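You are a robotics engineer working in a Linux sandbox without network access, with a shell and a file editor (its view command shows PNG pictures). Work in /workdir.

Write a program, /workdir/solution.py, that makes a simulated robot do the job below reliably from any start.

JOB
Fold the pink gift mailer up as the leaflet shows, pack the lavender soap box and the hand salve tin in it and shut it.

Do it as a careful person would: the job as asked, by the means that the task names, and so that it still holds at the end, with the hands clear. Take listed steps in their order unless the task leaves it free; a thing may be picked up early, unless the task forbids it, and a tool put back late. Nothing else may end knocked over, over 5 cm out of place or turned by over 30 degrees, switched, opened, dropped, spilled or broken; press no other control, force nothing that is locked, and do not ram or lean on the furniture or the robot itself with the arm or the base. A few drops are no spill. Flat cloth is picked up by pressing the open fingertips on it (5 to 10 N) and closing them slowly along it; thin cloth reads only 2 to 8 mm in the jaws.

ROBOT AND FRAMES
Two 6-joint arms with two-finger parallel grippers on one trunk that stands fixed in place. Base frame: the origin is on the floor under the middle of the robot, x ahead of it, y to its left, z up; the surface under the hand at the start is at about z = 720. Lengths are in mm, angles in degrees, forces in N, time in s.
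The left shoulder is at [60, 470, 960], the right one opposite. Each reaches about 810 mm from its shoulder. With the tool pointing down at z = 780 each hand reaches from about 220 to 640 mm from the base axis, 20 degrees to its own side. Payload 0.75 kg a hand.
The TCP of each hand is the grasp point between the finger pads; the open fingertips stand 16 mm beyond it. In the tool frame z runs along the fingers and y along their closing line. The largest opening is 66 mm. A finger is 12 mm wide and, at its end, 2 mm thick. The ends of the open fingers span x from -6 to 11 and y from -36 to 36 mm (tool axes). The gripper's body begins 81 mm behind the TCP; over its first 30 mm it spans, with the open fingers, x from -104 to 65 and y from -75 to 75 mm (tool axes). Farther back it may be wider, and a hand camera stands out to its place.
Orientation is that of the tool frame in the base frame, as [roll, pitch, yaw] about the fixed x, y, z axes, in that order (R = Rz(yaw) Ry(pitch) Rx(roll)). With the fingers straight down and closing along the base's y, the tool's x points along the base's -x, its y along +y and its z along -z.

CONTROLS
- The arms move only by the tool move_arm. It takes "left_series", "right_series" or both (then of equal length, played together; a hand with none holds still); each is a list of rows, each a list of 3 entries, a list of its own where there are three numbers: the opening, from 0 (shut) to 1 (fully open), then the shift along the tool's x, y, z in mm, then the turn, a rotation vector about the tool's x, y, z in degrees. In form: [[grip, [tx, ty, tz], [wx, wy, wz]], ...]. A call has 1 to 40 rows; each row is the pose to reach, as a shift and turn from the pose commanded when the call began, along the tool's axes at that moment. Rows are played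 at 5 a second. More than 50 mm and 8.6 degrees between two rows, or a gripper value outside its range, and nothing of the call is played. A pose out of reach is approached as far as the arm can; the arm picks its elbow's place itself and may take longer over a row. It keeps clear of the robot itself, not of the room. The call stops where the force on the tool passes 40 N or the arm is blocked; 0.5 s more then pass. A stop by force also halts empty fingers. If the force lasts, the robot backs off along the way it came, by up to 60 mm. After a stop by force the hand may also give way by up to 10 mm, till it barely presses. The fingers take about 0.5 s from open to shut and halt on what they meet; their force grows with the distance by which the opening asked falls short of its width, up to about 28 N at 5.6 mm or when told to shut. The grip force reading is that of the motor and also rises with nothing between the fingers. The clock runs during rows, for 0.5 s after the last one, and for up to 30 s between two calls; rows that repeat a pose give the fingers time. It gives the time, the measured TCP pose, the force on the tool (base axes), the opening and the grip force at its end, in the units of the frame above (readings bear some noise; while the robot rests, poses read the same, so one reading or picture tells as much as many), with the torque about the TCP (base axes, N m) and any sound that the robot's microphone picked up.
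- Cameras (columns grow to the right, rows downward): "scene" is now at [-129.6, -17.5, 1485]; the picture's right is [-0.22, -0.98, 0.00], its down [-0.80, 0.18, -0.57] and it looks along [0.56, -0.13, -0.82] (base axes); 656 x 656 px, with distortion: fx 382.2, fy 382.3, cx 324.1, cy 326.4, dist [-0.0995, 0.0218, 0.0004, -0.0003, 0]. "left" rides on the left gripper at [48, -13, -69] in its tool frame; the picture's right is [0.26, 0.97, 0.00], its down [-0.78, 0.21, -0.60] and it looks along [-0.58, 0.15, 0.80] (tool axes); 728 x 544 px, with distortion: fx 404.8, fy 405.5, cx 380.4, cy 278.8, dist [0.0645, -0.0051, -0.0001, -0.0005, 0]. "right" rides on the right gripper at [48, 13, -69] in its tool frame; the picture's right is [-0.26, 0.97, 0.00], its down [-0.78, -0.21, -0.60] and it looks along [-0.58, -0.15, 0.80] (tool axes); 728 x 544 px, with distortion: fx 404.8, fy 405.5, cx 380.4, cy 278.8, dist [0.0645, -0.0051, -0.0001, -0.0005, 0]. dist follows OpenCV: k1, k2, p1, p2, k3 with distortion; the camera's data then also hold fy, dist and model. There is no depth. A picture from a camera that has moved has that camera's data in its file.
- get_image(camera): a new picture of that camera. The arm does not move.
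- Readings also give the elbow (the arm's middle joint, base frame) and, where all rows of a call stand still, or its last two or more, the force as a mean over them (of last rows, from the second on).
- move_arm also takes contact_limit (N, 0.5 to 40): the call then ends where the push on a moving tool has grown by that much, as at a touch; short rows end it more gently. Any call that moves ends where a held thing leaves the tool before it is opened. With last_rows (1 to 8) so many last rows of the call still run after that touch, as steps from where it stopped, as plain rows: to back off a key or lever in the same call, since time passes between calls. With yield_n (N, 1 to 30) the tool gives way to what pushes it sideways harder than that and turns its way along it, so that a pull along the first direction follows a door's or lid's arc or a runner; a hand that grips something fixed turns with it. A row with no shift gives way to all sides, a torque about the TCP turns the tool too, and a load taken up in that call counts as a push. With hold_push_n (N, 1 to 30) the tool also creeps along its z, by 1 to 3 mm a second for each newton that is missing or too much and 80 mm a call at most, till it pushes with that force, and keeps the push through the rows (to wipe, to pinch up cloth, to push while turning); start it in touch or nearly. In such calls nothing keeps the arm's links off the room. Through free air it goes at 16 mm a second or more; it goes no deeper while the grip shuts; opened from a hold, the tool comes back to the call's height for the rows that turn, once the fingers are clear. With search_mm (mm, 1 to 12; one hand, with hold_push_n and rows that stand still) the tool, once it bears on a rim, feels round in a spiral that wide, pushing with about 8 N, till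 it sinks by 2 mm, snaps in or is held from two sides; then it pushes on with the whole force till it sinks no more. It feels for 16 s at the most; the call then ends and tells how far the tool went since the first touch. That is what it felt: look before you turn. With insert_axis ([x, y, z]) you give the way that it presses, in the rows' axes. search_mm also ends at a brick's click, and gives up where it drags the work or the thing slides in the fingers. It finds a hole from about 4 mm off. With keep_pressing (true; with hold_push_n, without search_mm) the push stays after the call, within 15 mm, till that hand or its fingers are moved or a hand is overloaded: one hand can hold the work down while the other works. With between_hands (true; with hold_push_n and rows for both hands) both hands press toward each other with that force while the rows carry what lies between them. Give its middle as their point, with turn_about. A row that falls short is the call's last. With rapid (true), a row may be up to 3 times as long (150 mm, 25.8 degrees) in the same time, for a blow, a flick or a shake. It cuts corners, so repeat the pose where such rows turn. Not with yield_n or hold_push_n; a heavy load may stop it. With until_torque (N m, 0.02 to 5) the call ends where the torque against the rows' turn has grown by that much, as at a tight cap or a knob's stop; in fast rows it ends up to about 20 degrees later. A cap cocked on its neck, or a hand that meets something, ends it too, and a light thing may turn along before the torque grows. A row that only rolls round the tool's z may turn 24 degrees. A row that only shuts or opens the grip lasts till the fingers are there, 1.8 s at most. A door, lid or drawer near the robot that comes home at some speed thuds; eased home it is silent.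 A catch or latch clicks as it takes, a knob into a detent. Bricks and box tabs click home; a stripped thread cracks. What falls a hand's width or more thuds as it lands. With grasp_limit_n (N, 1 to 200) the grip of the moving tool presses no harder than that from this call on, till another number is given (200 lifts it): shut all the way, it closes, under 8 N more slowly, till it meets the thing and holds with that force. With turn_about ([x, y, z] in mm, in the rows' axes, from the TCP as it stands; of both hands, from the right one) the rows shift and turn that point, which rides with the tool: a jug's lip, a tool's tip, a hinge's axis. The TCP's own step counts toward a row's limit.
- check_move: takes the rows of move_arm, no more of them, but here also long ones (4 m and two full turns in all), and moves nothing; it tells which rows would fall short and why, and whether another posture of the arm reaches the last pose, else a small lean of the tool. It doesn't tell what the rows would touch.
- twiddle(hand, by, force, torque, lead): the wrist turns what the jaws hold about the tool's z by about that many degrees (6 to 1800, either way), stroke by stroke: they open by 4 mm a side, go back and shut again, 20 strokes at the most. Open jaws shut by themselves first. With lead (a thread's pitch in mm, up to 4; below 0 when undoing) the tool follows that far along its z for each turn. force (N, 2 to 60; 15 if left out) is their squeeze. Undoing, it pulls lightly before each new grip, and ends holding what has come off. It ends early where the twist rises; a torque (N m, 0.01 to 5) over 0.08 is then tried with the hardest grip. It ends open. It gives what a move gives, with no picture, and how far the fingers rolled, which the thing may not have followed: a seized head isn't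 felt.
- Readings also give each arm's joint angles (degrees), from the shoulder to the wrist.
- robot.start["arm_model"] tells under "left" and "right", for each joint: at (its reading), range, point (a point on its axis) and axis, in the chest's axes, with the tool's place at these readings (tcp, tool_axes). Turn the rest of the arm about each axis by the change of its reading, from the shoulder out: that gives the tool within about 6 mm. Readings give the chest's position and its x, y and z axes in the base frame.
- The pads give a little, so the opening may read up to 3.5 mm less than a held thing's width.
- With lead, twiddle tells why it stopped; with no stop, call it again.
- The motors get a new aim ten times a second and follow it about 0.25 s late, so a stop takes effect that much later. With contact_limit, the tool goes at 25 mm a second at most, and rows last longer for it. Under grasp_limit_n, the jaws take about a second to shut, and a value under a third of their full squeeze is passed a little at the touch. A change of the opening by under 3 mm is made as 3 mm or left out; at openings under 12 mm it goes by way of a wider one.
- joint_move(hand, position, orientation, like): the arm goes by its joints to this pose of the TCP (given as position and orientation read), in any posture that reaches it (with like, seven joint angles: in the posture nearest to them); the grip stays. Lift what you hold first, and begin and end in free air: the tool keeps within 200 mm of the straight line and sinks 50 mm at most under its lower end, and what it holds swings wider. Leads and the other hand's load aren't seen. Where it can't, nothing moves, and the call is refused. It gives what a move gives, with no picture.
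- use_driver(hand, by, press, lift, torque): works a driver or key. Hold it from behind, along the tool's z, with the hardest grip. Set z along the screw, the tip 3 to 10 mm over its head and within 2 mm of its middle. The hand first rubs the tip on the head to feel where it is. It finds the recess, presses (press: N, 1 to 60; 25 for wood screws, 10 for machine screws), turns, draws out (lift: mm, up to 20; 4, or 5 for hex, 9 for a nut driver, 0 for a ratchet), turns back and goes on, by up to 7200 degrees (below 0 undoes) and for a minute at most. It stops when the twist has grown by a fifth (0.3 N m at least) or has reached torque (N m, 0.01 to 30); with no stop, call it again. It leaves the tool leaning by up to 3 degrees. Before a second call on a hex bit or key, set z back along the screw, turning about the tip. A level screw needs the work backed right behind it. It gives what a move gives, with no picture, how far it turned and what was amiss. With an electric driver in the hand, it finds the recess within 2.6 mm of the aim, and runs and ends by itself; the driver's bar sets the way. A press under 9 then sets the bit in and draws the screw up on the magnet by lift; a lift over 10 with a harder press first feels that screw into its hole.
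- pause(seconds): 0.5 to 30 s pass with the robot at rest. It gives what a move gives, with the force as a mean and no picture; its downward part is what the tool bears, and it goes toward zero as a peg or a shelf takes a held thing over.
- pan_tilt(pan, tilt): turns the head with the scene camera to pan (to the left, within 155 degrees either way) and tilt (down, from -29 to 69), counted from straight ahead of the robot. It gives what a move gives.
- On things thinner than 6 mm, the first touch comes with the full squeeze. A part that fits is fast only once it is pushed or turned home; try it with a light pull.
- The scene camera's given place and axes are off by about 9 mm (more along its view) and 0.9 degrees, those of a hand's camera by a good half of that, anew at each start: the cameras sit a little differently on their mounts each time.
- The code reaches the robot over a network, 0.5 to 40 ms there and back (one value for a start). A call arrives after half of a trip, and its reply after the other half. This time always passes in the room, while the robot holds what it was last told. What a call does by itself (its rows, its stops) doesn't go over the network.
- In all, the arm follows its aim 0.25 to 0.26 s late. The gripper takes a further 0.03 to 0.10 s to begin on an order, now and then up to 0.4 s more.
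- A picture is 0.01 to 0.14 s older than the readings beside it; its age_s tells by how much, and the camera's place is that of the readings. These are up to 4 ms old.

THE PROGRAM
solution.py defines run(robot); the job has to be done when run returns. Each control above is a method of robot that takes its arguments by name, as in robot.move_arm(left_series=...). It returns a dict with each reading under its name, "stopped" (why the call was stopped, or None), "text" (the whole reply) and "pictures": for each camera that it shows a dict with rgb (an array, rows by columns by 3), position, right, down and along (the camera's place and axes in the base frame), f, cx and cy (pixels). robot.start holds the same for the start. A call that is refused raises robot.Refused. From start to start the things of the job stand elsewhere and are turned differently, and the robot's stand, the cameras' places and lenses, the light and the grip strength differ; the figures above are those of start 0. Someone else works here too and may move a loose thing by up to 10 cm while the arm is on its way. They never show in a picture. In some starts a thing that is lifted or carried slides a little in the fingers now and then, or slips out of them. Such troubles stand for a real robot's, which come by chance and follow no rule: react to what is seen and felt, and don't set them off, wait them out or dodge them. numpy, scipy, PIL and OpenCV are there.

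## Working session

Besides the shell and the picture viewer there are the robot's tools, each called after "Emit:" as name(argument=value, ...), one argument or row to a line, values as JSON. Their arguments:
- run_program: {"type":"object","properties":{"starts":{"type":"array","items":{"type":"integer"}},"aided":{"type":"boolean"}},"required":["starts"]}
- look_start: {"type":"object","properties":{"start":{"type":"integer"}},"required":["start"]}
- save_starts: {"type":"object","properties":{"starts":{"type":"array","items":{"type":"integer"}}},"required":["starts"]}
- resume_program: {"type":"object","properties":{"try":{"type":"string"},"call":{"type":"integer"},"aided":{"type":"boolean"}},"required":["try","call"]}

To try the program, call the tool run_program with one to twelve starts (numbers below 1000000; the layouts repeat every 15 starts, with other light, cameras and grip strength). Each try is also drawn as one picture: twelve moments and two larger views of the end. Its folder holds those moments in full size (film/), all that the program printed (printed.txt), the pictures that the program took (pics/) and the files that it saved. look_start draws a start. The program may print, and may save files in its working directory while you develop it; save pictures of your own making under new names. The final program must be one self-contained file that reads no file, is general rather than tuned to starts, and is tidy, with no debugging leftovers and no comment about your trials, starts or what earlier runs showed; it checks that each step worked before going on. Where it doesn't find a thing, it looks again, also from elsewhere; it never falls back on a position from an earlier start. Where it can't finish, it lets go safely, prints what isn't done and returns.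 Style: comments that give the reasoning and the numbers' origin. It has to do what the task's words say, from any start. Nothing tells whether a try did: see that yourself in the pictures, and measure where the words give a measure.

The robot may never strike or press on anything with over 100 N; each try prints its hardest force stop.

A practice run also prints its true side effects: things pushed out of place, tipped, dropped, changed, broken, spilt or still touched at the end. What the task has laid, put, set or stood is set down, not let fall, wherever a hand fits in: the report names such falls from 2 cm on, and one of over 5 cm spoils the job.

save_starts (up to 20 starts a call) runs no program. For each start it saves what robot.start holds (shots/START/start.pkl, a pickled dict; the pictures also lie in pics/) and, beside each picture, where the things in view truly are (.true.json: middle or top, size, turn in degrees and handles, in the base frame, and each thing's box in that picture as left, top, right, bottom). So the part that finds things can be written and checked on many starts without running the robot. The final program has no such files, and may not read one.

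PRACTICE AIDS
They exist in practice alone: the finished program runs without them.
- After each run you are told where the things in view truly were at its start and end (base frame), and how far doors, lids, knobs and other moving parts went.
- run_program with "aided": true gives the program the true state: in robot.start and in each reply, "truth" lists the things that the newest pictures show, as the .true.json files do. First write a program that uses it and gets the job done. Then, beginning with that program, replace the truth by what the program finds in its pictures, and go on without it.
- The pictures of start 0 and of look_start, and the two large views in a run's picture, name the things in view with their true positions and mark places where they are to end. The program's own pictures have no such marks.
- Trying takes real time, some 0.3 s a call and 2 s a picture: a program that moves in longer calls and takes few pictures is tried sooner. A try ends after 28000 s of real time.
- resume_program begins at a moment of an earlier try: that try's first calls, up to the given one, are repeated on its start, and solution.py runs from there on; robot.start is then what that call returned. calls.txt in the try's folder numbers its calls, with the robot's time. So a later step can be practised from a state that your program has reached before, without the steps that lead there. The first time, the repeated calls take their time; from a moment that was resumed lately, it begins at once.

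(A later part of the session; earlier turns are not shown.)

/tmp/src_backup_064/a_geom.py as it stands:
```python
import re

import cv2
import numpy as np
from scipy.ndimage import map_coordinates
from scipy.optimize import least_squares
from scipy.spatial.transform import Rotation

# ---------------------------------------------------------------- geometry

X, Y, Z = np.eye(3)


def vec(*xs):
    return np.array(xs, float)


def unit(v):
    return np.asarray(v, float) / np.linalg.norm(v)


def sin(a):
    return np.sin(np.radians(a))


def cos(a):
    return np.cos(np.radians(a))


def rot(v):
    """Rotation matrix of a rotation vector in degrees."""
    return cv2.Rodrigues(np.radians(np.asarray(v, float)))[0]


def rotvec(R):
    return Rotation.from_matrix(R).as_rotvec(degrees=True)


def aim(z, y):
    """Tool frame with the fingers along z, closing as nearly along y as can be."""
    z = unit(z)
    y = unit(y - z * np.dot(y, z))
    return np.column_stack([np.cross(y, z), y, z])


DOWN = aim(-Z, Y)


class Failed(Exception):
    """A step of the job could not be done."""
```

```bash
cd /workdir; wc -l src/*.py; cat src/a_geom.py src/b_arm.py
```

```text
   59 src/a_geom.py
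  306 src/b_arm.py
  374 src/c_vision.py
   57 src/d_calib.py
   94 src/e_job.py
  414 src/f_fold.py
  250 src/g_pack.py
   44 src/h_run.py
 1598 total
import re
from collections import namedtuple
from contextlib import suppress

import cv2
import numpy as np
from scipy.ndimage import map_coordinates
from scipy.optimize import least_squares
from scipy.spatial.transform import Rotation

# ---------------------------------------------------------------- geometry

X, Y, Z = np.eye(3)


def vec(*xs):
    return np.array(xs, float)


def unit(v):
    return np.asarray(v, float) / np.linalg.norm(v)


def sin(a):
    return np.sin(np.radians(a))


def cos(a):
    return np.cos(np.radians(a))


def rot(v):
    """Rotation matrix of a rotation vector in degrees."""
    return cv2.Rodrigues(np.radians(np.asarray(v, float)))[0]


def rotvec(R):
    return Rotation.from_matrix(R).as_rotvec(degrees=True)


def aim(z, y):
    """Tool frame with the fingers along z, closing as nearly along y as can be."""
    z = unit(z)
    y = unit(y - z * np.dot(y, z))
    return np.column_stack([np.cross(y, z), y, z])


DOWN = aim(-Z, Y)


class Failed(Exception):
    """A step of the job could not be done."""


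def check(holds, otherwise):
    if not holds:
        raise Failed(otherwise)


# ---------------------------------------------------------------- the arms

# Link lengths and joint ranges are those of robot.start["arm_model"].
UPPER = vec(60, 0, 300)
FOREARM = 300.0
HAND = 199.8
# The ranges are cut by 1.5 degrees for the friction's lead, and the elbow's short of the stretched arm.
LOW, HIGH = vec(-173.5, -102.5, 20, -173.5, -103.5, -173.5), vec(173.5, 68.5, 176.5, 173.5, 124.5, 173.5)
FLANGE = np.array([[0, 0, 1], [0, 1, 0], [-1, 0, 0]], float)
# Friction leaves each joint this far (degrees) behind its aim, whichever way it last moved: so much
# when it bears nothing, and so much more for each N m.
BAND = vec(0.27, 0.1, 0.09, 0.22, 0.13, 0.42)
BAND_LOADED = vec(0, 0.097, 0.155, 0.15, 0.18, 0)
# Degrees by which each joint sags for each N m of the arm's own weight.
SAG = vec(0, 0.165, 0.155, 0.6, 0.6, 0)
# Degrees by which each joint gives for each N m that a push on the fingers puts on it.
GIVE = vec(1.2, 0.24, 0.26, 1.5, 1.3, 1.5)
OPENING = 66.0
# Middle of the fingers' ends in the tool frame.
TIP = vec(2.5, 0, 16)


class Arm:
    """Kinematics of one arm, with the errors of its readings that calibration finds."""

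    def __init__(self, name, reading):
        self.name = name
        self.side = 1.0 if name == "left" else -1.0
        self.shoulder = vec(60, 470 * self.side, 960)
        # Errors: joint zeros (6), shift (3) and lean (2) of the stand, shift and turn of the camera (6).
        self.errors = np.zeros(17)
        self.grip = 1.0
        self.way = np.zeros(6)
        self.push = np.zeros(3)
        self.bearing = np.zeros(3)
        self.read(reading)
        self.command = self.nominal(self.q)
        self.goal = self.pose()
        picture = reading["pictures"][name]
        p, R = self.command
        self.mount = R.T @ (picture["position"] - p), R.T @ axes_of(picture)

    def read(self, reading):
        # The pose is given more finely than the joint angles, so they are worked back from it.
        near = np.array(reading[self.name + "_joint angles"], float)[[0, 1, 3, 4, 5, 6]]
        R = Rotation.from_euler("xyz", reading[self.name + "_orientation"], degrees=True).as_matrix()
        q = self.solve(np.array(reading[self.name + "_position"], float), R, near)
        self.q = near if q is None else q
        self.width = reading[self.name + "_gripper_width"]
        self.force = np.array(reading[self.name + "_wrist_force"], float)

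    def nominal(self, q):
        s = self.side
        upper = rot(-s * q[0] * Z) @ rot(q[1] * Y)
        fore = upper @ rot((q[2] - 90) * Y)
        hand = fore @ rot(-s * q[3] * X) @ rot(q[4] * Y) @ rot(-s * q[5] * X)
        return self.shoulder + upper @ UPPER + fore[:, 0] * FOREARM + hand[:, 0] * HAND, hand @ FLANGE

    def solve(self, p, R, near):
        """Joint angles for a pose as read (elbow up), or None where it is out of reach.

        near: joint angles to keep close to, or the sign that the wrist's bend shall have."""
        s = self.side
        d = p - HAND * R[:, 2] - self.shoulder
        far, upper = np.linalg.norm(d), np.linalg.norm(UPPER)
        if far >= upper + FOREARM:
            return None
        crook = np.degrees(np.arctan2(UPPER[0], UPPER[2]))
        at_shoulder = np.degrees(np.arccos((upper**2 + far**2 - FOREARM**2) / (2 * upper * far)))
        at_elbow = np.degrees(np.arccos((upper**2 + FOREARM**2 - far**2) / (2 * upper * FOREARM)))
        q0 = -s * np.degrees(np.arctan2(d[1], d[0]))
        q1 = 90 - np.degrees(np.arcsin(d[2] / far)) - at_shoulder - crook
        q2 = 180 + crook - at_elbow
        M = (rot(-s * q0 * Z) @ rot((q1 + q2 - 90) * Y)).T @ R @ FLANGE.T
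        a, b, c = np.degrees([np.arctan2(M[1, 0], -M[2, 0]), np.arccos(np.clip(M[0, 0], -1, 1)),
                              np.arctan2(M[0, 1], M[0, 2])])
        both = [vec(q0, q1, q2, -s * a, b, -s * c),
                vec(q0, q1, q2, -s * a % 360 - 180, -b, -s * c % 360 - 180)]
        if np.isscalar(near):
            return both[int(near < 0)]
        return min((near + (q - near + 180) % 360 - 180 for q in both), key=lambda q: np.abs(q - near).sum())

    def pose(self, q=None, errors=None):
        """Where the fingertips' middle truly is, and the tool's axes."""
        e = self.errors if errors is None else errors
        p, R = self.nominal((self.q if q is None else q) + e[:6])
        lean = rot([e[9], e[10], 0])
        return self.shoulder + e[6:9] + lean @ (p + R @ TIP - self.shoulder), lean @ R

    def joints(self, tip, R, near):
        """The joint readings at which the fingertips truly are at this pose, or None."""
        e = self.errors
        back = rot([e[9], e[10], 0]).T
        q = self.solve(self.shoulder + back @ (tip - R @ TIP - self.shoulder - e[6:9]), back @ R, near)
        return q - e[:6] if q is not None and (q - e[:6] > LOW).all() and (q - e[:6] < HIGH).all() else None

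    def joints_or_lean(self, tip, R, near):
        """As joints; at the edge of its reach the hand may lean by up to 8 degrees to get the fingertips there."""
        q = self.joints(tip, R, near)
        if q is not None:
            return q

        def misses(q):
            p, A = self.pose(q)
            return np.r_[p - tip, rotvec(A @ R.T) / 8]

        for start in self.solve(tip - R @ TIP, R, near), self.q if np.isscalar(near) else near:
            if start is not None:
                fit = least_squares(misses, np.clip(start, LOW, HIGH), bounds=(LOW, HIGH), max_nfev=30)
                if np.linalg.norm(fit.fun) < 1:
                    return fit.x
        raise Failed(f"the {self.name} hand cannot reach {np.round(tip)}")

    def goal_joints(self):
        with suppress(Failed):
            return self.joints_or_lean(*self.goal, self.q)
        return self.q

    def camera(self, q=None, errors=None):
        e = self.errors if errors is None else errors
        tip, R = self.pose(q, e)
        return tip + R @ (self.mount[0] + e[11:14] - TIP), R @ rot(e[14:17]) @ self.mount[1]

    def torques(self, q, push):
        """Torques on the joints (N m): from the arm's weight, and from a force that pushes the fingertips."""
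        s = self.side
        upper = rot(-s * q[0] * Z) @ rot(q[1] * Y)
        fore = upper @ rot((q[2] - 90) * Y)
        p, R = self.nominal(q)
        elbow, wrist = self.shoulder + upper @ UPPER, p - HAND * R[:, 2]
        pivots = np.array([self.shoulder, self.shoulder, elbow, wrist, wrist, wrist])
        axes = np.array([-s * Z, upper[:, 1], upper[:, 1], -s * fore[:, 0], (fore @ rot(-s * q[3] * X))[:, 1],
                         -s * R[:, 2]])

        def of(force, at, joints):
            return 1e-3 * (np.cross(at - pivots, force) * axes).sum(1) * (np.arange(6) < joints)

        # Masses of the maker's links: upper arm, forearm, wrist and gripper.
        weight = (of(-7.75 * Z, 0.3 * self.shoulder + 0.7 * elbow, 2) + of(-7.16 * Z, 0.37 * elbow + 0.63 * wrist, 3)
                  + of(-1.13 * Z, wrist + 45 * R[:, 2], 5) + of(-5.89 * Z, p + R @ vec(-12, 0, -100), 6))
        return weight, of(push, p + R @ (TIP + self.bearing), 6)

    def lead(self, q, force):
        """How far the aim must lie from q for the arm to come to rest at q, pressing with this force."""
        weight, push = self.torques(q, -force)
        return self.way * (BAND + BAND_LOADED * np.abs(weight + push)) - SAG * weight - GIVE * push

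    def row(self, q, grip):
        p0, R0 = self.command
        p, R = self.nominal(q)
        return [float(np.clip(grip, 0, 1)), (R0.T @ (p - p0)).tolist(), rotvec(R0.T @ R).tolist()]

    def aims(self, path):
        """Joint aims for a path of true poses, each led by the friction band."""
        near, out = self.goal_joints(), []
        for tip, R, grip, force in path:
            q = self.joints_or_lean(tip, R, near)
            # The lead changes sides over 0.25 degrees of travel, so that a joint that stands is left alone.
            self.way = np.clip(self.way + (q - near) / 0.125, -1, 1)
            out.append((q + self.lead(q, force), grip))
            near = q
        return out


def between(a, b, n):
    """n poses on the straight way from pose a to pose b, b being the last."""
    turn = rotvec(a[1].T @ b[1])
    return [(a[0] + (b[0] - a[0]) * k / n, a[1] @ rot(turn * k / n)) for k in range(1, n + 1)]


def rows_for(a, b, step, turn):
    return max(1, int(np.ceil(max(np.linalg.norm(b[0] - a[0]) / step,
                                  np.linalg.norm(rotvec(a[1].T @ b[1])) / turn))))


class Hands:
    """Moves both arms along paths of true fingertip poses."""

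    def __init__(self, robot):
        self.robot = robot
        self.left, self.right = self.arms = Arm("left", robot.start), Arm("right", robot.start)
        self.reply, self.clicks = robot.start, 0
        for arm in self.arms:
            self.set_joints(arm, arm.q)

    def call(self, control, **arguments):
        try:
            self.reply = getattr(self.robot, control)(**arguments)
        except self.robot.Refused as why:
            raise Failed(f"{control} was refused: {why}") from None
        self.clicks += sum(line.count("click") for line in self.reply["text"].splitlines() if line.startswith("heard"))
        for arm in self.arms:
            arm.read(self.reply)

    def set_joints(self, arm, q):
        """Joint move: it can bend the wrist the other way, and it fixes the commanded pose, which is never told."""
        p, R = arm.nominal(q)
        self.call("joint_move", hand=arm.name, position=p.tolist(), like=np.insert(q, 2, 0).tolist(),
                  orientation=Rotation.from_matrix(R).as_euler("xyz", degrees=True).tolist())
        arm.aimed, arm.command = q, (p, R)

    def send(self, aims, **options):
        """Plays joint aims (with the grip) for one or both arms; steps too long for a row are split."""
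        last = {arm: arm.aimed for arm in aims}
        rows = {arm: [] for arm in aims}
        for k in range(max(len(a) for a in aims.values())):
            now = {arm: a[min(k, len(a) - 1)] for arm, a in aims.items()}
            n = max(rows_for(arm.nominal(last[arm]), arm.nominal(q), 47, 8.2) for arm, (q, _) in now.items())
            for arm, (q, grip) in now.items():
                rows[arm] += [(last[arm] + (q - last[arm]) * i / n, grip) for i in range(1, n + 1)]
                last[arm] = q
        done = 0
        while done < len(rows[arm]):
            series = {arm.name + "_series": [arm.row(*r) for r in a[done:done + 40]] for arm, a in rows.items()}
            self.call("move_arm", **series, **options)
            why = self.reply["stopped"]
            row = re.search(r"row (\d+)", why or "")
            done = min(done + (int(row[1]) if row else 40), len(rows[arm]))
            short = [arm for arm in aims if f"{arm.name} hand out of reach" in self.reply["text"]]
            # Card that slides out from between the fingers counts as a lost hold, but is no reason to stop.
            failed = short or why and "left the tool" not in why
            for arm, a in rows.items():
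                arm.aimed, arm.grip = a[done - 1]
                arm.command = arm.nominal(arm.aimed)
            # A stop leaves the commanded pose unknown by a centimetre or so, so it is set anew.
            for arm in aims if why or short else ():
                if failed:
                    self.set_joints(arm, arm.q + arm.lead(arm.q, np.zeros(3)))
                    arm.goal, arm.push = arm.pose(), np.zeros(3)
                else:
                    self.set_joints(arm, arm.aimed)
            if failed:
                raise Failed("a move was stopped: " + (why or "out of reach"))

    def play(self, paths, **options):
        """paths: for each arm a list of (tip, axes, grip), one a row."""
        aims = {arm: arm.aims(path) for arm, path in paths.items()}
        for arm, path in paths.items():
            arm.goal, arm.push = path[-1][:2], path[-1][3]
        self.send(aims, **options)

    def path(self, arm, stops, step=35.0, turn=7.0):
        """Rows through stops (tip, axes, grip, force to press with); None keeps what went before."""
        out, pose, grip, push = [], arm.goal, arm.grip, arm.push
        for stop in stops:
            tip, R, g, f = (tuple(stop) + (None,) * 4)[:4]
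            to = (pose[0] if tip is None else np.asarray(tip, float), pose[1] if R is None else R)
            f = push if f is None else f * np.ones(3)
            n = max(rows_for(pose, to, step, turn), int(np.linalg.norm(f - push) / 5))
            if g is not None and abs(g - grip) > 0.05:
                n = max(n, 3)
            grip = grip if g is None else g
            out += [(p, A, grip, push + (f - push) * (k + 1) / n) for k, (p, A) in enumerate(between(pose, to, n))]
            pose, push = to, f
        return out

    def go(self, arm, *stops, step=35.0, turn=7.0, **options):
        self.play({arm: self.path(arm, stops, step, turn)}, **options)

    def both(self, left, right, step=35.0, turn=7.0):
        self.play({arm: self.path(arm, stops, step, turn) for arm, stops in zip(self.arms, (left, right))})

    def swing(self, arm, tip, R, grip=None):
        """Rows to a pose by way of the joints, which never leaves their ranges."""
        start = arm.goal_joints()
        end = arm.joints_or_lean(tip, R, np.sign(start[4]))
        n = int(np.abs(end - start).max() / 7) + 1
        return [(*arm.pose(start + (end - start) * k / n), arm.grip if grip is None else grip, np.zeros(3))
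                for k in range(1, n + 1)]

    def reach(self, arm, tip, R, grip, off):
        """Rows that swing the hand to tip + off, then go straight on to tip."""
        rows = self.swing(arm, tip + off, R, grip)
        straight = between(rows[-1], (tip, R), rows_for(rows[-1], (tip, R), 25, 7))
        return rows + [(p, A, grip, np.zeros(3)) for p, A in straight]

    def bend_wrist(self, arm, tip, R, sign):
        """Goes to a pose in free air with the wrist bent the way that sign tells."""
        self.set_joints(arm, arm.joints_or_lean(tip, R, sign))
        arm.goal = tip, R

    def let_go(self, arm, *stops):
        """Ends a press, lifts off and goes on through stops."""
        self.go(arm, (None, None, None, 0), (arm.goal[0] + 10 * Z,), *stops)

    def go_home(self, *arms):
        """Takes hands out to the sides, clear of the mailer and of the scene camera's view of it."""
        homes = {arm: vec(330, 300 * arm.side, 930) for arm in arms}
        for arm in arms:
            if arm.q[4] < 0:
                self.bend_wrist(arm, homes[arm], DOWN, 1)
        self.play({arm: self.swing(arm, homes[arm], DOWN, 1.0) for arm in arms})

    def withdraw(self):
        """Lets go of whatever the hands touch, wherever a step broke off, and takes them home."""
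        for arm in self.arms:
            arm.bearing = np.zeros(3)
            tip, R = arm.goal = arm.pose()
            stops = [(tip, R, max(arm.width + 8, 16) / OPENING, 0), (tip - 40 * R[:, 2] + 15 * Z,),
                     (tip - 40 * R[:, 2] + 70 * Z,), (tip - 40 * R[:, 2] + vec(0, 110 * arm.side, 80),)]
            for stop in stops if abs(tip[1]) < 280 or tip[2] < 850 else ():
                # A stop that is out of reach is left out; the others still lead away from the work.
                with suppress(Failed):
                    self.go(arm, stop, grasp_limit_n=200)
        self.go_home(*self.arms)
```

```bash
cd /workdir; ls runs/070_start0 runs/070_start0/pics | head -60; ls dev
```

```text
runs/070_start0:
calls.txt
film
film.png
p179_right.pkl
p179_right.png
p181_left.pkl
p181_left.png
p183_left.pkl
p183_left.png
p190_left.pkl
p190_left.png
pics
printed.txt
solution.py

runs/070_start0/pics:
218_right.json
218_right.png
220_left.json
220_left.png
222_left.json
222_left.png
229_left.json
229_left.png
avg.pkl
base.py
build.py
bundle.py
calfit.py
core.py
dry.py
e1.py
e10.py
e11.py
e12.py
e13.py
e14.py
e15.py
e16.py
e17.py
e18.py
e19.py
e2.py
e20.py
e21.py
e22.py
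e23.py
e24.py
e25.py
e26.py
e27.py
e28.py
e3.py
e30.py
e31.py
e32.py
e4.py
e40.py
e41.py
e42.py
e5.py
e6.py
e7.py
e8.py
e9.py
errmodel.py
g_pack_old.txt
geo.py
harness.py
k1.py
kin.py
lib.py
mont.py
rollbase.py
show.py
t1.py
v1.py
v2.py
v3.py
v4.py
v5.py
v6.py
v7.py
v8.py
v9.py
vis0.py
```

```bash
cd /workdir; cat src/c_vision.py src/d_calib.py
```

```text
# ---------------------------------------------------------------- pictures


def axes_of(picture):
    u, _, vt = np.linalg.svd(np.column_stack([picture["right"], picture["down"], picture["along"]]))
    return u @ vt


class View:
    """A picture with its camera's pose and the colour maps that the fits use."""

    def __init__(self, picture, pose=None, thin=11):
        self.rgb = np.asarray(picture["rgb"])
        self.f = vec(picture["f"], picture.get("fy", picture["f"]))
        self.c = vec(picture["cx"], picture["cy"])
        self.dist = np.array(picture.get("dist", np.zeros(5)), float)
        self.pose = pose or (np.array(picture["position"], float), axes_of(picture))
        smooth = cv2.GaussianBlur(self.rgb.astype(np.float32), (0, 0), 0.8)
        r, g, b = np.moveaxis(smooth, -1, 0)
        self.light = r + g + b + 30
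        # Wood, paper and the robot have as much green as the mean of red and blue, in any light. The card
        # lacks a tenth of its light in green, lit or shaded. The lower quartile stands for the colour cast,
        # unless the card fills the picture.
        share = (r + b - 2 * g) / self.light
        share -= min(np.percentile(share[::4, ::4], 25), 0.01)
        self.magenta = share * self.light
        # The card has 0.7 to 0.85 times as much blue as red, the soap box about as much or more.
        # Where the red is overexposed, half as much of the card's colour shows.
        self.pink = ((share > np.where(r > 245, 0.025, 0.055)) & (b < 0.92 * r)).astype(np.uint8)
        self.purple = ((share > 0.04) & (b > 0.92 * r) & (self.light > 150)).astype(np.uint8)
        self.green = ((share < -0.04) & (g > 0.95 * r)).astype(np.uint8)
        # Black and dark grey areas are the robot, unless they are thin (in pixels), as the card's cut edges are.
        white = np.percentile(r[::4, ::4], 99)
        grey = (np.abs(share) < 0.055) & (r - b < 0.27 * r) & (r < 0.5 * white) | (r < 0.28 * white)
        kernel = np.ones((thin, thin))
        self.hidden = cv2.dilate(cv2.morphologyEx(grey.astype(np.uint8), cv2.MORPH_OPEN, kernel), np.ones((thin + 2,) * 2))
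        self.hidden[:4] = self.hidden[-4:] = self.hidden[:, :4] = self.hidden[:, -4:] = 1

    def project(self, points, pose=None):
        C, R = pose or self.pose
        P = (points - C) @ R
        xy = P[..., :2] / np.maximum(P[..., 2:], 1e-3)
        x, y = xy[..., 0], xy[..., 1]
        k1, k2, p1, p2 = self.dist[:4]
        r = np.minimum(x * x + y * y, 3.0)
        k = 1 + k1 * r + k2 * r * r
        bent = np.stack([x * k + 2 * p1 * x * y + p2 * (r + 2 * x * x),
                         y * k + 2 * p2 * x * y + p1 * (r + 2 * y * y)], -1)
        return bent * self.f + self.c

    def rays(self, pixels):
        K = np.array([[self.f[0], 0, self.c[0]], [0, self.f[1], self.c[1]], [0, 0, 1]])
        xy = cv2.undistortPoints(np.asarray(pixels, float).reshape(-1, 1, 2), K, self.dist).reshape(-1, 2)
        return np.column_stack([xy, np.ones(len(xy))]) @ self.pose[1].T

    def on_plane(self, pixels, z):
        C, rays = self.pose[0], self.rays(pixels)
        return C + rays * ((z - C[2]) / rays[:, 2:])

    def sample(self, image, pixels, order=0, outside=0):
        return map_coordinates(image, [pixels[..., 1], pixels[..., 0]], order=order, cval=outside)

    def across(self, points, along, outward):
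        """The pixels of points on an edge, and the picture's direction across the edge, outward."""
        at = self.project(points)
        t = self.project(points + 0.5 * along) - at
        n = np.stack([t[:, 1], -t[:, 0]], 1) / (np.linalg.norm(t, axis=1, keepdims=True) + 1e-9)
        return at, n * np.sign(((self.project(points + 0.5 * outward) - at) * n).sum(1, keepdims=True))

    def find_edges(self, points, along, outward, reach):
        """For points on the card's outline: where the pink ends, within reach pixels across the edge."""
        at, n = self.across(points, along, outward)
        s = np.arange(-reach - 3, reach + 3.01, 0.5)
        line = at[:, None] + n[:, None] * s[:, None]
        colour, hidden = self.sample(self.magenta, line, 1), self.sample(self.hidden, line, outside=1)
        drop = np.zeros_like(colour)
        drop[:, 6:-6] = (colour[:, 4:-8] - colour[:, 8:-4]) * self.sample(self.pink, line)[:, 2:-10]
        drop[hidden > 0] = 0
        i, j = np.arange(len(at)), np.clip((drop * np.exp(-0.5 * (s / reach) ** 2)).argmax(1), 1, len(s) - 2)
        before, peak, after = drop[i, j - 1], drop[i, j], drop[i, j + 1]
        finer = np.clip(0.5 * (before - after) / (before - 2 * peak + after - 1e-6), -1, 1)
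        seen = (hidden[:, len(s) // 2] == 0) & ((points - self.pose[0]) @ self.pose[1][:, 2] > 20)
        # Grain makes steps of up to 8 in this colour; the edge of shaded card makes one of about 18.
        return seen, seen & (peak > 10), at + n * (s[j] + 0.5 * finer)[:, None], n


# ---------------------------------------------------------------- the mailer

TABLE = 720.0
CARD = 2.7
# The die line in the mailer's own frame (mm): origin in the middle of the floor, u to the right,
# v toward the lid. Each panel: parent, a point on its crease, the crease's axis, and its outline,
# anticlockwise. Panels of the left side are mirror images of those of the right.
EAR = [(89.75, 62.3), (141, 62.3), (144.8, 66.4), (144.9, 104), (119.7, 118), (89.75, 120)]
HALF = {
    "back ear": ("back", (89.75, 0), -Y, EAR),
    "front ear": ("front", (89.75, 0), -Y, [(u, -v) for u, v in EAR[::-1]]),
    "outer": ("floor", (93.2, 0), -Y, [(93.2, -60.4), (156.3, -60.4), (156.3, 60.4), (93.2, 60.4)]),
    "top": ("outer", (156.3, 0), -Y, [(156.3, -56.6), (163.1, -56.3), (163.1, 56.3), (156.3, 56.6)]),
    "inner": ("top", (163.1, 0), -Y, [(163.1, -56.3), (224.1, -53.4), (224.1, 53.4), (163.1, 56.3)]),
    "wing": ("lid", (81.7, 0), -Y, [(81.7, 124), (96.1, 127.8), (108, 135.8), (117.9, 146.1), (127.3, 158.8),
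                                    (136, 173.3), (136.1, 211.4), (81.7, 230.6)]),
}
PANELS = {
    "floor": (None, (0, 0), X, [(-93.2, -59.1), (93.2, -59.1), (93.2, 59.1), (-93.2, 59.1)]),
    "front": ("floor", (0, -59.1), -X, [(-89.75, -121.9), (-11, -121.9), (-7.5, -114), (0, -111), (7.5, -114),
                                        (11, -121.9), (89.75, -121.9), (89.75, -59.1), (-89.75, -59.1)]),
    "back": ("floor", (0, 59.1), X, [(-89.75, 59.1), (89.75, 59.1), (89.75, 122.1), (-89.75, 122.1)]),
    "lid": ("back", (0, 122.1), X, [(-81.7, 122.1), (81.7, 122.1), (81.7, 236.6), (-81.7, 236.6)]),
    "tuck": ("lid", (0, 236.6), X, [(-77.5, 236.6), (77.5, 236.6), (77.5, 276.5), (71.4, 287.6), (60.1, 293.8),
                                    (-60.1, 293.8), (-71.4, 287.6), (-77.5, 276.5)]),
}
for _side, _s in (("right", 1), ("left", -1)):
    for _name, (_parent, _at, _axis, _outline) in HALF.items():
        PANELS[f"{_side} {_name}"] = (f"{_side} {_parent}" if _parent in HALF else _parent, (_s * _at[0], 0),
                                      _s * _axis, [(_s * u, v) for u, v in _outline[::_s]])
CREASES = list(PANELS)[1:]


def die_map():
    """The number of the panel at each half millimetre of a 600 mm square round the floor's middle, or -1."""
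    cells = np.full((1201, 1201), -1, np.int16)
    for k, (_, _, _, outline) in enumerate(PANELS.values()):
        cv2.fillPoly(cells, [np.int32(np.round(2 * np.array(outline) + 600))], k)
    return cells


def panel_edges(spacing=3.5):
    """Points along the panels' edges: panel, place, direction along the edge and out of the panel."""
    out = []
    for k, (_, _, _, outline) in enumerate(PANELS.values()):
        for a, b in zip(outline, outline[1:] + outline[:1]):
            a, d = vec(*a, 0), vec(*b, 0) - vec(*a, 0)
            count = int(np.linalg.norm(d) / spacing)
            points = [a + d * (i + 1) / (count + 1) for i in range(count)]
            # The tabs on the inner walls' ends are left out of the outline.
            out += [(k, p, unit(d), np.cross(unit(d), Z)) for p in points if abs(p[0]) < 224 or not 17 < abs(p[1]) < 45]
    return [np.array(column) for column in zip(*out)]


DIE = die_map()
EDGE_PANEL, EDGE_AT, EDGE_ALONG, EDGE_OUT = panel_edges()


class Mailer:
    """Where the mailer lies and how far each crease is folded (degrees)."""

    def __init__(self, x, y, yaw, folds=None):
        self.x, self.y, self.yaw = self.place = vec(x, y, yaw)
        self.folds = dict.fromkeys(CREASES, 0.0) | (folds or {})
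        self.R = rot(yaw * Z)
        self.frames = {"floor": (self.R, self.at(0, 0))}

    def at(self, u, v, w=0.0):
        return vec(self.x, self.y, TABLE) + self.R @ vec(u, v, w)

    def way(self, u, v, w):
        return self.R @ unit([u, v, w])

    def frame(self, panel):
        """Turn and shift that take a panel's points from the die line to where they are now."""
        if panel not in self.frames:
            parent, (u, v), axis, _ = PANELS[panel]
            R, t = self.frame(parent)
            turn, pivot = rot(self.folds[panel] * axis), vec(u, v, CARD / 2)
            self.frames[panel] = R @ turn, t + R @ (pivot - turn @ pivot)
        return self.frames[panel]

    def on(self, panel, u, v, w=0.0):
        R, t = self.frame(panel)
        return t + R @ vec(u, v, w)

    def folded(self, folds):
        return Mailer(*self.place, self.folds | folds)

    def moved(self, place):
        return Mailer(*place, self.folds)

    def plane(self, panel):
        """The innermost panel that lies about in one plane with this one."""
        return self.plane(PANELS[panel][0]) if abs(self.folds.get(panel, 90)) < 35 else panel

    def shown(self, view, pixels):
        """The number of the panel that each pixel should show, or -1."""
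        rays = view.rays(pixels)
        nearest, panel = np.full(len(rays), np.inf), np.full(len(rays), -1)
        for k, name in enumerate(PANELS):
            R, t = self.frame(name)
            eye, d = R.T @ (view.pose[0] - t), rays @ R
            far = (CARD * (eye[2] > 0) - eye[2]) / (d[:, 2] + 1e-12)
            cell = np.clip(2 * (eye[:2] + far[:, None] * d[:, :2]) + 600.5, 0, 1200).astype(int)
            hit = (far > 0) & (far < nearest) & (DIE[cell[:, 1], cell[:, 0]] == k)
            nearest[hit], panel[hit] = far[hit], k
        return panel

    def edges(self, view, which=slice(None)):
        """Points on the edges of the panels' faces that look at the camera, with their two directions."""
        R, t = (np.array(column)[EDGE_PANEL[which]] for column in zip(*map(self.frame, PANELS)))
        at, along, out = (np.einsum("nij,nj->ni", R, a[which]) for a in (EDGE_AT, EDGE_ALONG, EDGE_OUT))
        inner_face = ((view.pose[0] - t) * R[:, :, 2]).sum(1, keepdims=True) > 0
        return t + at + inner_face * CARD * R[:, :, 2], along, out

    def silhouette(self, view):
        """Which edge points have card on one side and none on the other, as the camera sees them."""
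        at, n = view.across(*self.edges(view))
        inside, near, beyond = (self.shown(view, at + k * n) >= 0 for k in (-1.5, 1, 3))
        return np.nonzero(inside & ~near & ~beyond)[0]


def search(view, around, span, turn, steps=8):
    """The place on a grid, within span mm and turn degrees, with the most pink just inside the silhouette only."""
    shifts = np.linspace(-span, span, 2 * steps + 1)
    grid = np.array([(dx, dy, 0) for dx in shifts for dy in shifts])
    margin = max(4.0, span / steps)
    best = -np.inf, None
    for angle in np.linspace(-turn, turn, 2 * int(np.ceil(2.5 * turn / margin)) + 1):
        m = around.moved(around.place + angle * Z)
        points, _, outward = m.edges(view, m.silhouette(view)[::3])
        scores = 0
        for sign in (1, -1):
            pixels = view.project(points - sign * margin * outward + grid[:, None])
            free = 1 - view.sample(view.hidden, pixels, outside=1)
            scores = scores + sign * ((view.sample(view.pink, pixels) - 0.5) * free).sum(-1)
        if scores.max() > best[0]:
            best = scores.max(), m.moved(m.place + grid[scores.argmax()])
    return best[1]


def fit_camera(view, mailer, reaches):
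    """Moves the view's camera till the flat blank's outline fits; gives the count of edge points that agree."""
    points, along, outward = mailer.edges(view, mailer.silhouette(view))
    for reach in reaches:
        seen, found, edge, n = view.find_edges(points, along, outward, reach)
        if found.sum() < 40:
            return 0
        C, R = view.pose

        def misses(x):
            pixels = view.project(points[found], (C + x[:3], rot(x[3:]) @ R))
            return np.r_[((pixels - edge[found]) * n[found]).sum(1), 0.02 * x[:3], 0.1 * x[3:]]

        fit = least_squares(misses, np.zeros(6), loss="cauchy", f_scale=reach / 4)
        view.pose = C + fit.x[:3], rot(fit.x[3:]) @ R
    good = (np.abs(fit.fun[:-6]) < 0.7).sum()
    return good if good > 0.6 * seen.sum() else 0


def carry_camera(view, seeming, mailer):
    """Moves the view's camera so that what seemed to lie at one place lies at the other."""
    turn = mailer.R @ seeming.R.T
    view.pose = mailer.at(0, 0) + turn @ (view.pose[0] - seeming.at(0, 0)), turn @ view.pose[1]


def locate_camera(view, mailer):
    """A hand camera's true pose in the mailer's frame, from a picture of the flat blank, or None.

    Before calibration, the errors of the arm and of the scene camera add up to 80 mm and 14 degrees."""
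    told, best = view.pose, (100, None)
    for span, turn in (0, 0), (40, 7), (80, 14):
        view.pose = told
        if span:
            carry_camera(view, search(view, mailer, span, turn, 10), mailer)
        good = fit_camera(view, mailer, (14, 12, 10, 8, 5, 3, 3))
        if good > best[0]:
            best = good, (mailer.R.T @ (view.pose[0] - mailer.at(0, 0)), mailer.R.T @ view.pose[1])
    return best[1]


def fit_mailer(view, guess, free):
    """Fits the place, and the folds named in free (with their likely errors), to the silhouette.

    Gives the mailer and the share of the silhouette in view that agrees with it."""
    def unpack(x):
        return Mailer(*x[:3], guess.folds | dict(zip(free, x[3:])))

    start = x = np.r_[guess.place, [guess.folds[name] for name in free]]
    sizes = np.r_[20, 20, 10, list(free.values())]
    for reach in (4, 3, 2, 2):
        which = unpack(x).silhouette(view)
        seen, found, edge, n = view.find_edges(*unpack(x).edges(view, which), reach)
        if found.sum() < 40:
            return guess, 0.0

        def misses(x):
            return ((view.project(unpack(x).edges(view, which[found])[0]) - edge[found]) * n[found]).sum(1)

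        # Two steps of Gauss and Newton, in which points count the less the farther they miss.
        slopes = np.column_stack([(misses(x + step) - misses(x)) * 10 for step in 0.1 * np.eye(len(x))])
        for _ in range(2):
            miss = misses(x)
            weighted = slopes.T / (1 + (miss / (reach / 4)) ** 2)
            x = x - np.linalg.solve(weighted @ slopes + np.diag(sizes**-2.0), weighted @ miss + (x - start) / sizes**2)
    return unpack(x), (np.abs(misses(x)) < 0.8).sum() / seen.sum()


def likeliest(view, mailer, doubted, angles):
    """The mailer with the doubted panel at that one of these angles which the picture bears out best:
    pink just where there is card, each plane evenly lit, and a line or a step along the panel's cut edges."""
    mailers = [mailer.folded({doubted: angle}) for angle in angles]
    own, (_, crease, axis, _) = list(PANELS).index(doubted), PANELS[doubted]
    cut = (EDGE_PANEL == own) & (np.abs(np.cross(EDGE_AT - vec(*crease, 0), axis)[:, 2]) > 8)
    corners = np.concatenate([view.project(m.edges(view)[0]) for m in mailers])
    low, high = np.clip([corners.min(0) - 5, corners.max(0) + 5], 0, view.pink.shape[::-1]).astype(int)
    pixels = np.mgrid[low[0]:high[0], low[1]:high[1]].reshape(2, -1).T
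    pixels = pixels[(view.hidden[pixels[:, 1], pixels[:, 0]] == 0) & (pixels.sum(1) % 2 == 0)]
    brightness = np.log(view.light)
    contrast = cv2.morphologyEx(brightness, cv2.MORPH_GRADIENT, np.ones((3, 3)))
    pink, light = view.pink[pixels[:, 1], pixels[:, 0]] > 0, brightness[pixels[:, 1], pixels[:, 0]]

    def misfit(mailer):
        panel = mailer.shown(view, pixels)
        planes = np.array([mailer.plane(name) for name in PANELS])[panel]
        shades = [light[pink & (panel >= 0) & (planes == name)] for name in PANELS]
        # Upright card is a quarter darker than flat card; a pixel that far off counts almost as a wrong colour.
        uneven = sum(np.minimum(3 * np.abs(a - np.median(a)), 0.7).sum() for a in shades if len(a))
        at, n = view.across(*mailer.edges(view, cut))
        in_view = (mailer.shown(view, at - 0.3 * n) == own) & (view.sample(view.hidden, at, outside=1) == 0)
        # Across three pixels the light changes by 5 % at most on plain card, and by over 15 % at a cut edge.
        plain = np.clip(1 - view.sample(contrast, at[in_view], 1) / 0.08, -1, 1).sum()
        return (pink != (panel >= 0)).sum() + uneven + 3 * plain

    return min(mailers, key=misfit)


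def find_blank(view):
    """Rough place of the flat blank anywhere in a picture."""
    rows, columns = np.nonzero(cv2.morphologyEx(view.pink, cv2.MORPH_OPEN, np.ones((7, 7))))
    spots = view.on_plane(np.column_stack([columns, rows])[::20], TABLE + CARD) if len(rows) else np.zeros((0, 3))
    spots = spots[np.linalg.norm(spots[:, :2], axis=1) < 800]
    if len(spots) < 100:
        return None
    return search(view, search(view, Mailer(*np.median(spots[:, :2], axis=0), 0.0), 140, 180, 12), 12, 5)


# ---------------------------------------------------------------- the gifts

Gift = namedtuple("Gift", "name colour length width height slot")
# Slot is the place along u in the mailer: 7 mm stay between the two, and 20 to the wings.
SOAP = Gift("lavender soap box", "purple", 75, 50, 19, -28)
TIN = Gift("hand salve tin", "green", 49, 49, 17, 31)
# The tray's floor, the mailer's and the table all lie within 3 mm of this height.
FOOT = TABLE + 3


def find_gift(view, gift):
    """The middle of a gift's foot and the direction of its long side (degrees), or None."""
    _, parts, sizes, _ = cv2.connectedComponentsWithStats(getattr(view, gift.colour))
    mask = np.uint8((parts > 0) & (sizes[parts, cv2.CC_STAT_AREA] > 8))
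    pixels = np.argwhere(mask)[:, ::-1]
    if len(pixels) < 15:
        return None
    spots = view.on_plane(pixels, FOOT + gift.height)[:, :2]
    reachable = (np.abs(spots - (400, 0)) < (260, 560)).all(1)
    if reachable.sum() < 15:
        return None
    # The gift is where most of its colour lies within a circle of its own length.
    seeds = spots[reachable][::1 + reachable.sum() // 100]
    near = np.linalg.norm(spots - seeds[:, None], axis=2) < gift.length * 1.15
    hull = cv2.convexHull(np.int32(pixels[near[near.sum(1).argmax()]]))
    inside = cv2.fillConvexPoly(np.zeros_like(mask), hull, 1)
    # The white label lies in the middle of the top, so it tells the place from any side.
    _, parts, sizes, _ = cv2.connectedComponentsWithStats(cv2.erode(inside & (1 - mask), np.ones((3, 3))))
    largest = sizes[1:, cv2.CC_STAT_AREA].argmax() + 1 if len(sizes) > 1 else None
    labelled = largest is not None and sizes[largest, cv2.CC_STAT_AREA] > 0.12 * inside.sum()

    def rectangle(pixels, height):
        middle, (a, b), angle = cv2.minAreaRect(np.float32(view.on_plane(pixels, FOOT + height)[:, :2]))
        return vec(*middle, FOOT), angle if a > b else angle + 90, vec(max(a, b), min(a, b))

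    middle, angle, size = rectangle(hull[:, 0], gift.height / 2)
    # Its sides, seen aslant, make it look up to 25 mm larger.
    if not (np.abs(size - (gift.length + 8, gift.width + 8)) < 20).all():
        return None
    return rectangle(np.argwhere(parts == largest)[:, ::-1], gift.height)[:2] if labelled else (middle, angle)
# ---------------------------------------------------------------- calibration

# How large each of an arm's errors is likely to be (degrees and mm), in the order of Arm.errors.
ERROR_SIZES = vec(1, 1, 1, 2.5, 1.5, 1.5, 4, 4, 3, 0.3, 0.3, 3.5, 3.5, 3.5, 0.35, 0.35, 0.35)
# Hand attitudes from which the blank is viewed: lean toward the other arm, lean toward the robot,
# roll. They spread over the attitudes that the job uses, so that every joint's error shows.
SURVEY = [(20, 20, 0), (10, 25, -55), (45, 15, -30), (50, -10, 30), (40, 25, 70), (20, -10, 130), (-5, 0, 90),
          (0, 5, 30)]
# Corners of the gripper's rail, cameras and wrist, in the tool frame.
BODY = np.array([(x, y, z) for x in (-37, 33) for y in (-77, 77) for z in (-77, -103)]
                + [(67, y, z) for y in (-25, 25) for z in (-72, -97)]
                + [(x, y, z) for x, z in ((-120, -120), (-96, -93), (-75, -142)) for y in (-32, 32)]
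                + [(x, y, -200) for x in (-40, 40) for y in (-30, 30)], float)
# The deck that carries the arms ends at x = 160 and z = 822; the robot keeps 13 mm more away from it.
DECK_X, DECK_Z = 180.0, 840.0


def attitude(arm, inward, back, roll):
    return rot(-arm.side * inward * X) @ rot(back * Y) @ rot(-arm.side * roll * Z) @ DOWN


def clear_of_deck(tip, R):
    points = tip + (BODY - TIP) @ R.T
    return not ((points[:, 0] < DECK_X + 5) & (points[:, 2] < DECK_Z + 10)).any()


def viewpoint(arm, target, R, distance):
    """Fingertip place from which the hand's camera sees target in its picture's free upper middle."""
    ray = R @ arm.mount[1] @ unit([0, -0.15, 1])
    return target - distance * ray - R @ (arm.mount[0] - TIP)


def fit_errors(arms, shots, mailer):
    """Fits the arms' errors and the blank's place to shots: (arm, joints, camera pose in the mailer's frame)."""
    def unpack(x):
        return dict(zip(arms, x[3:].reshape(-1, 17))), Mailer(*x[:3])

    def misses(x):
        errors, m = unpack(x)
        out = []
        for arm, q, (C, R) in shots:
            tip, (c, A) = arm.pose(q, errors[arm])[0], arm.camera(q, errors[arm])
            turn = m.R @ R @ A.T
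            # The miss is taken at the fingertips, where it matters; a picture is good to 0.3 mm and 0.08 degrees.
            out += [(m.at(*C) + turn @ (tip - c) - tip) / 0.3, rotvec(turn) / 0.08]
        return np.concatenate(out + [e / ERROR_SIZES for e in errors.values()])

    start = np.concatenate([[mailer.x, mailer.y, mailer.yaw]] + [arm.errors for arm in arms])
    fit = least_squares(misses, start, loss="soft_l1", f_scale=3.0, x_scale="jac", max_nfev=30)
    errors, mailer = unpack(fit.x)
    for arm in arms:
        q = arm.goal_joints()
        arm.errors = errors[arm]
        arm.goal = arm.pose(q)
    return mailer, 0.3 * np.linalg.norm(fit.fun[:6 * len(shots)].reshape(-1, 6)[:, :3], axis=1)
```

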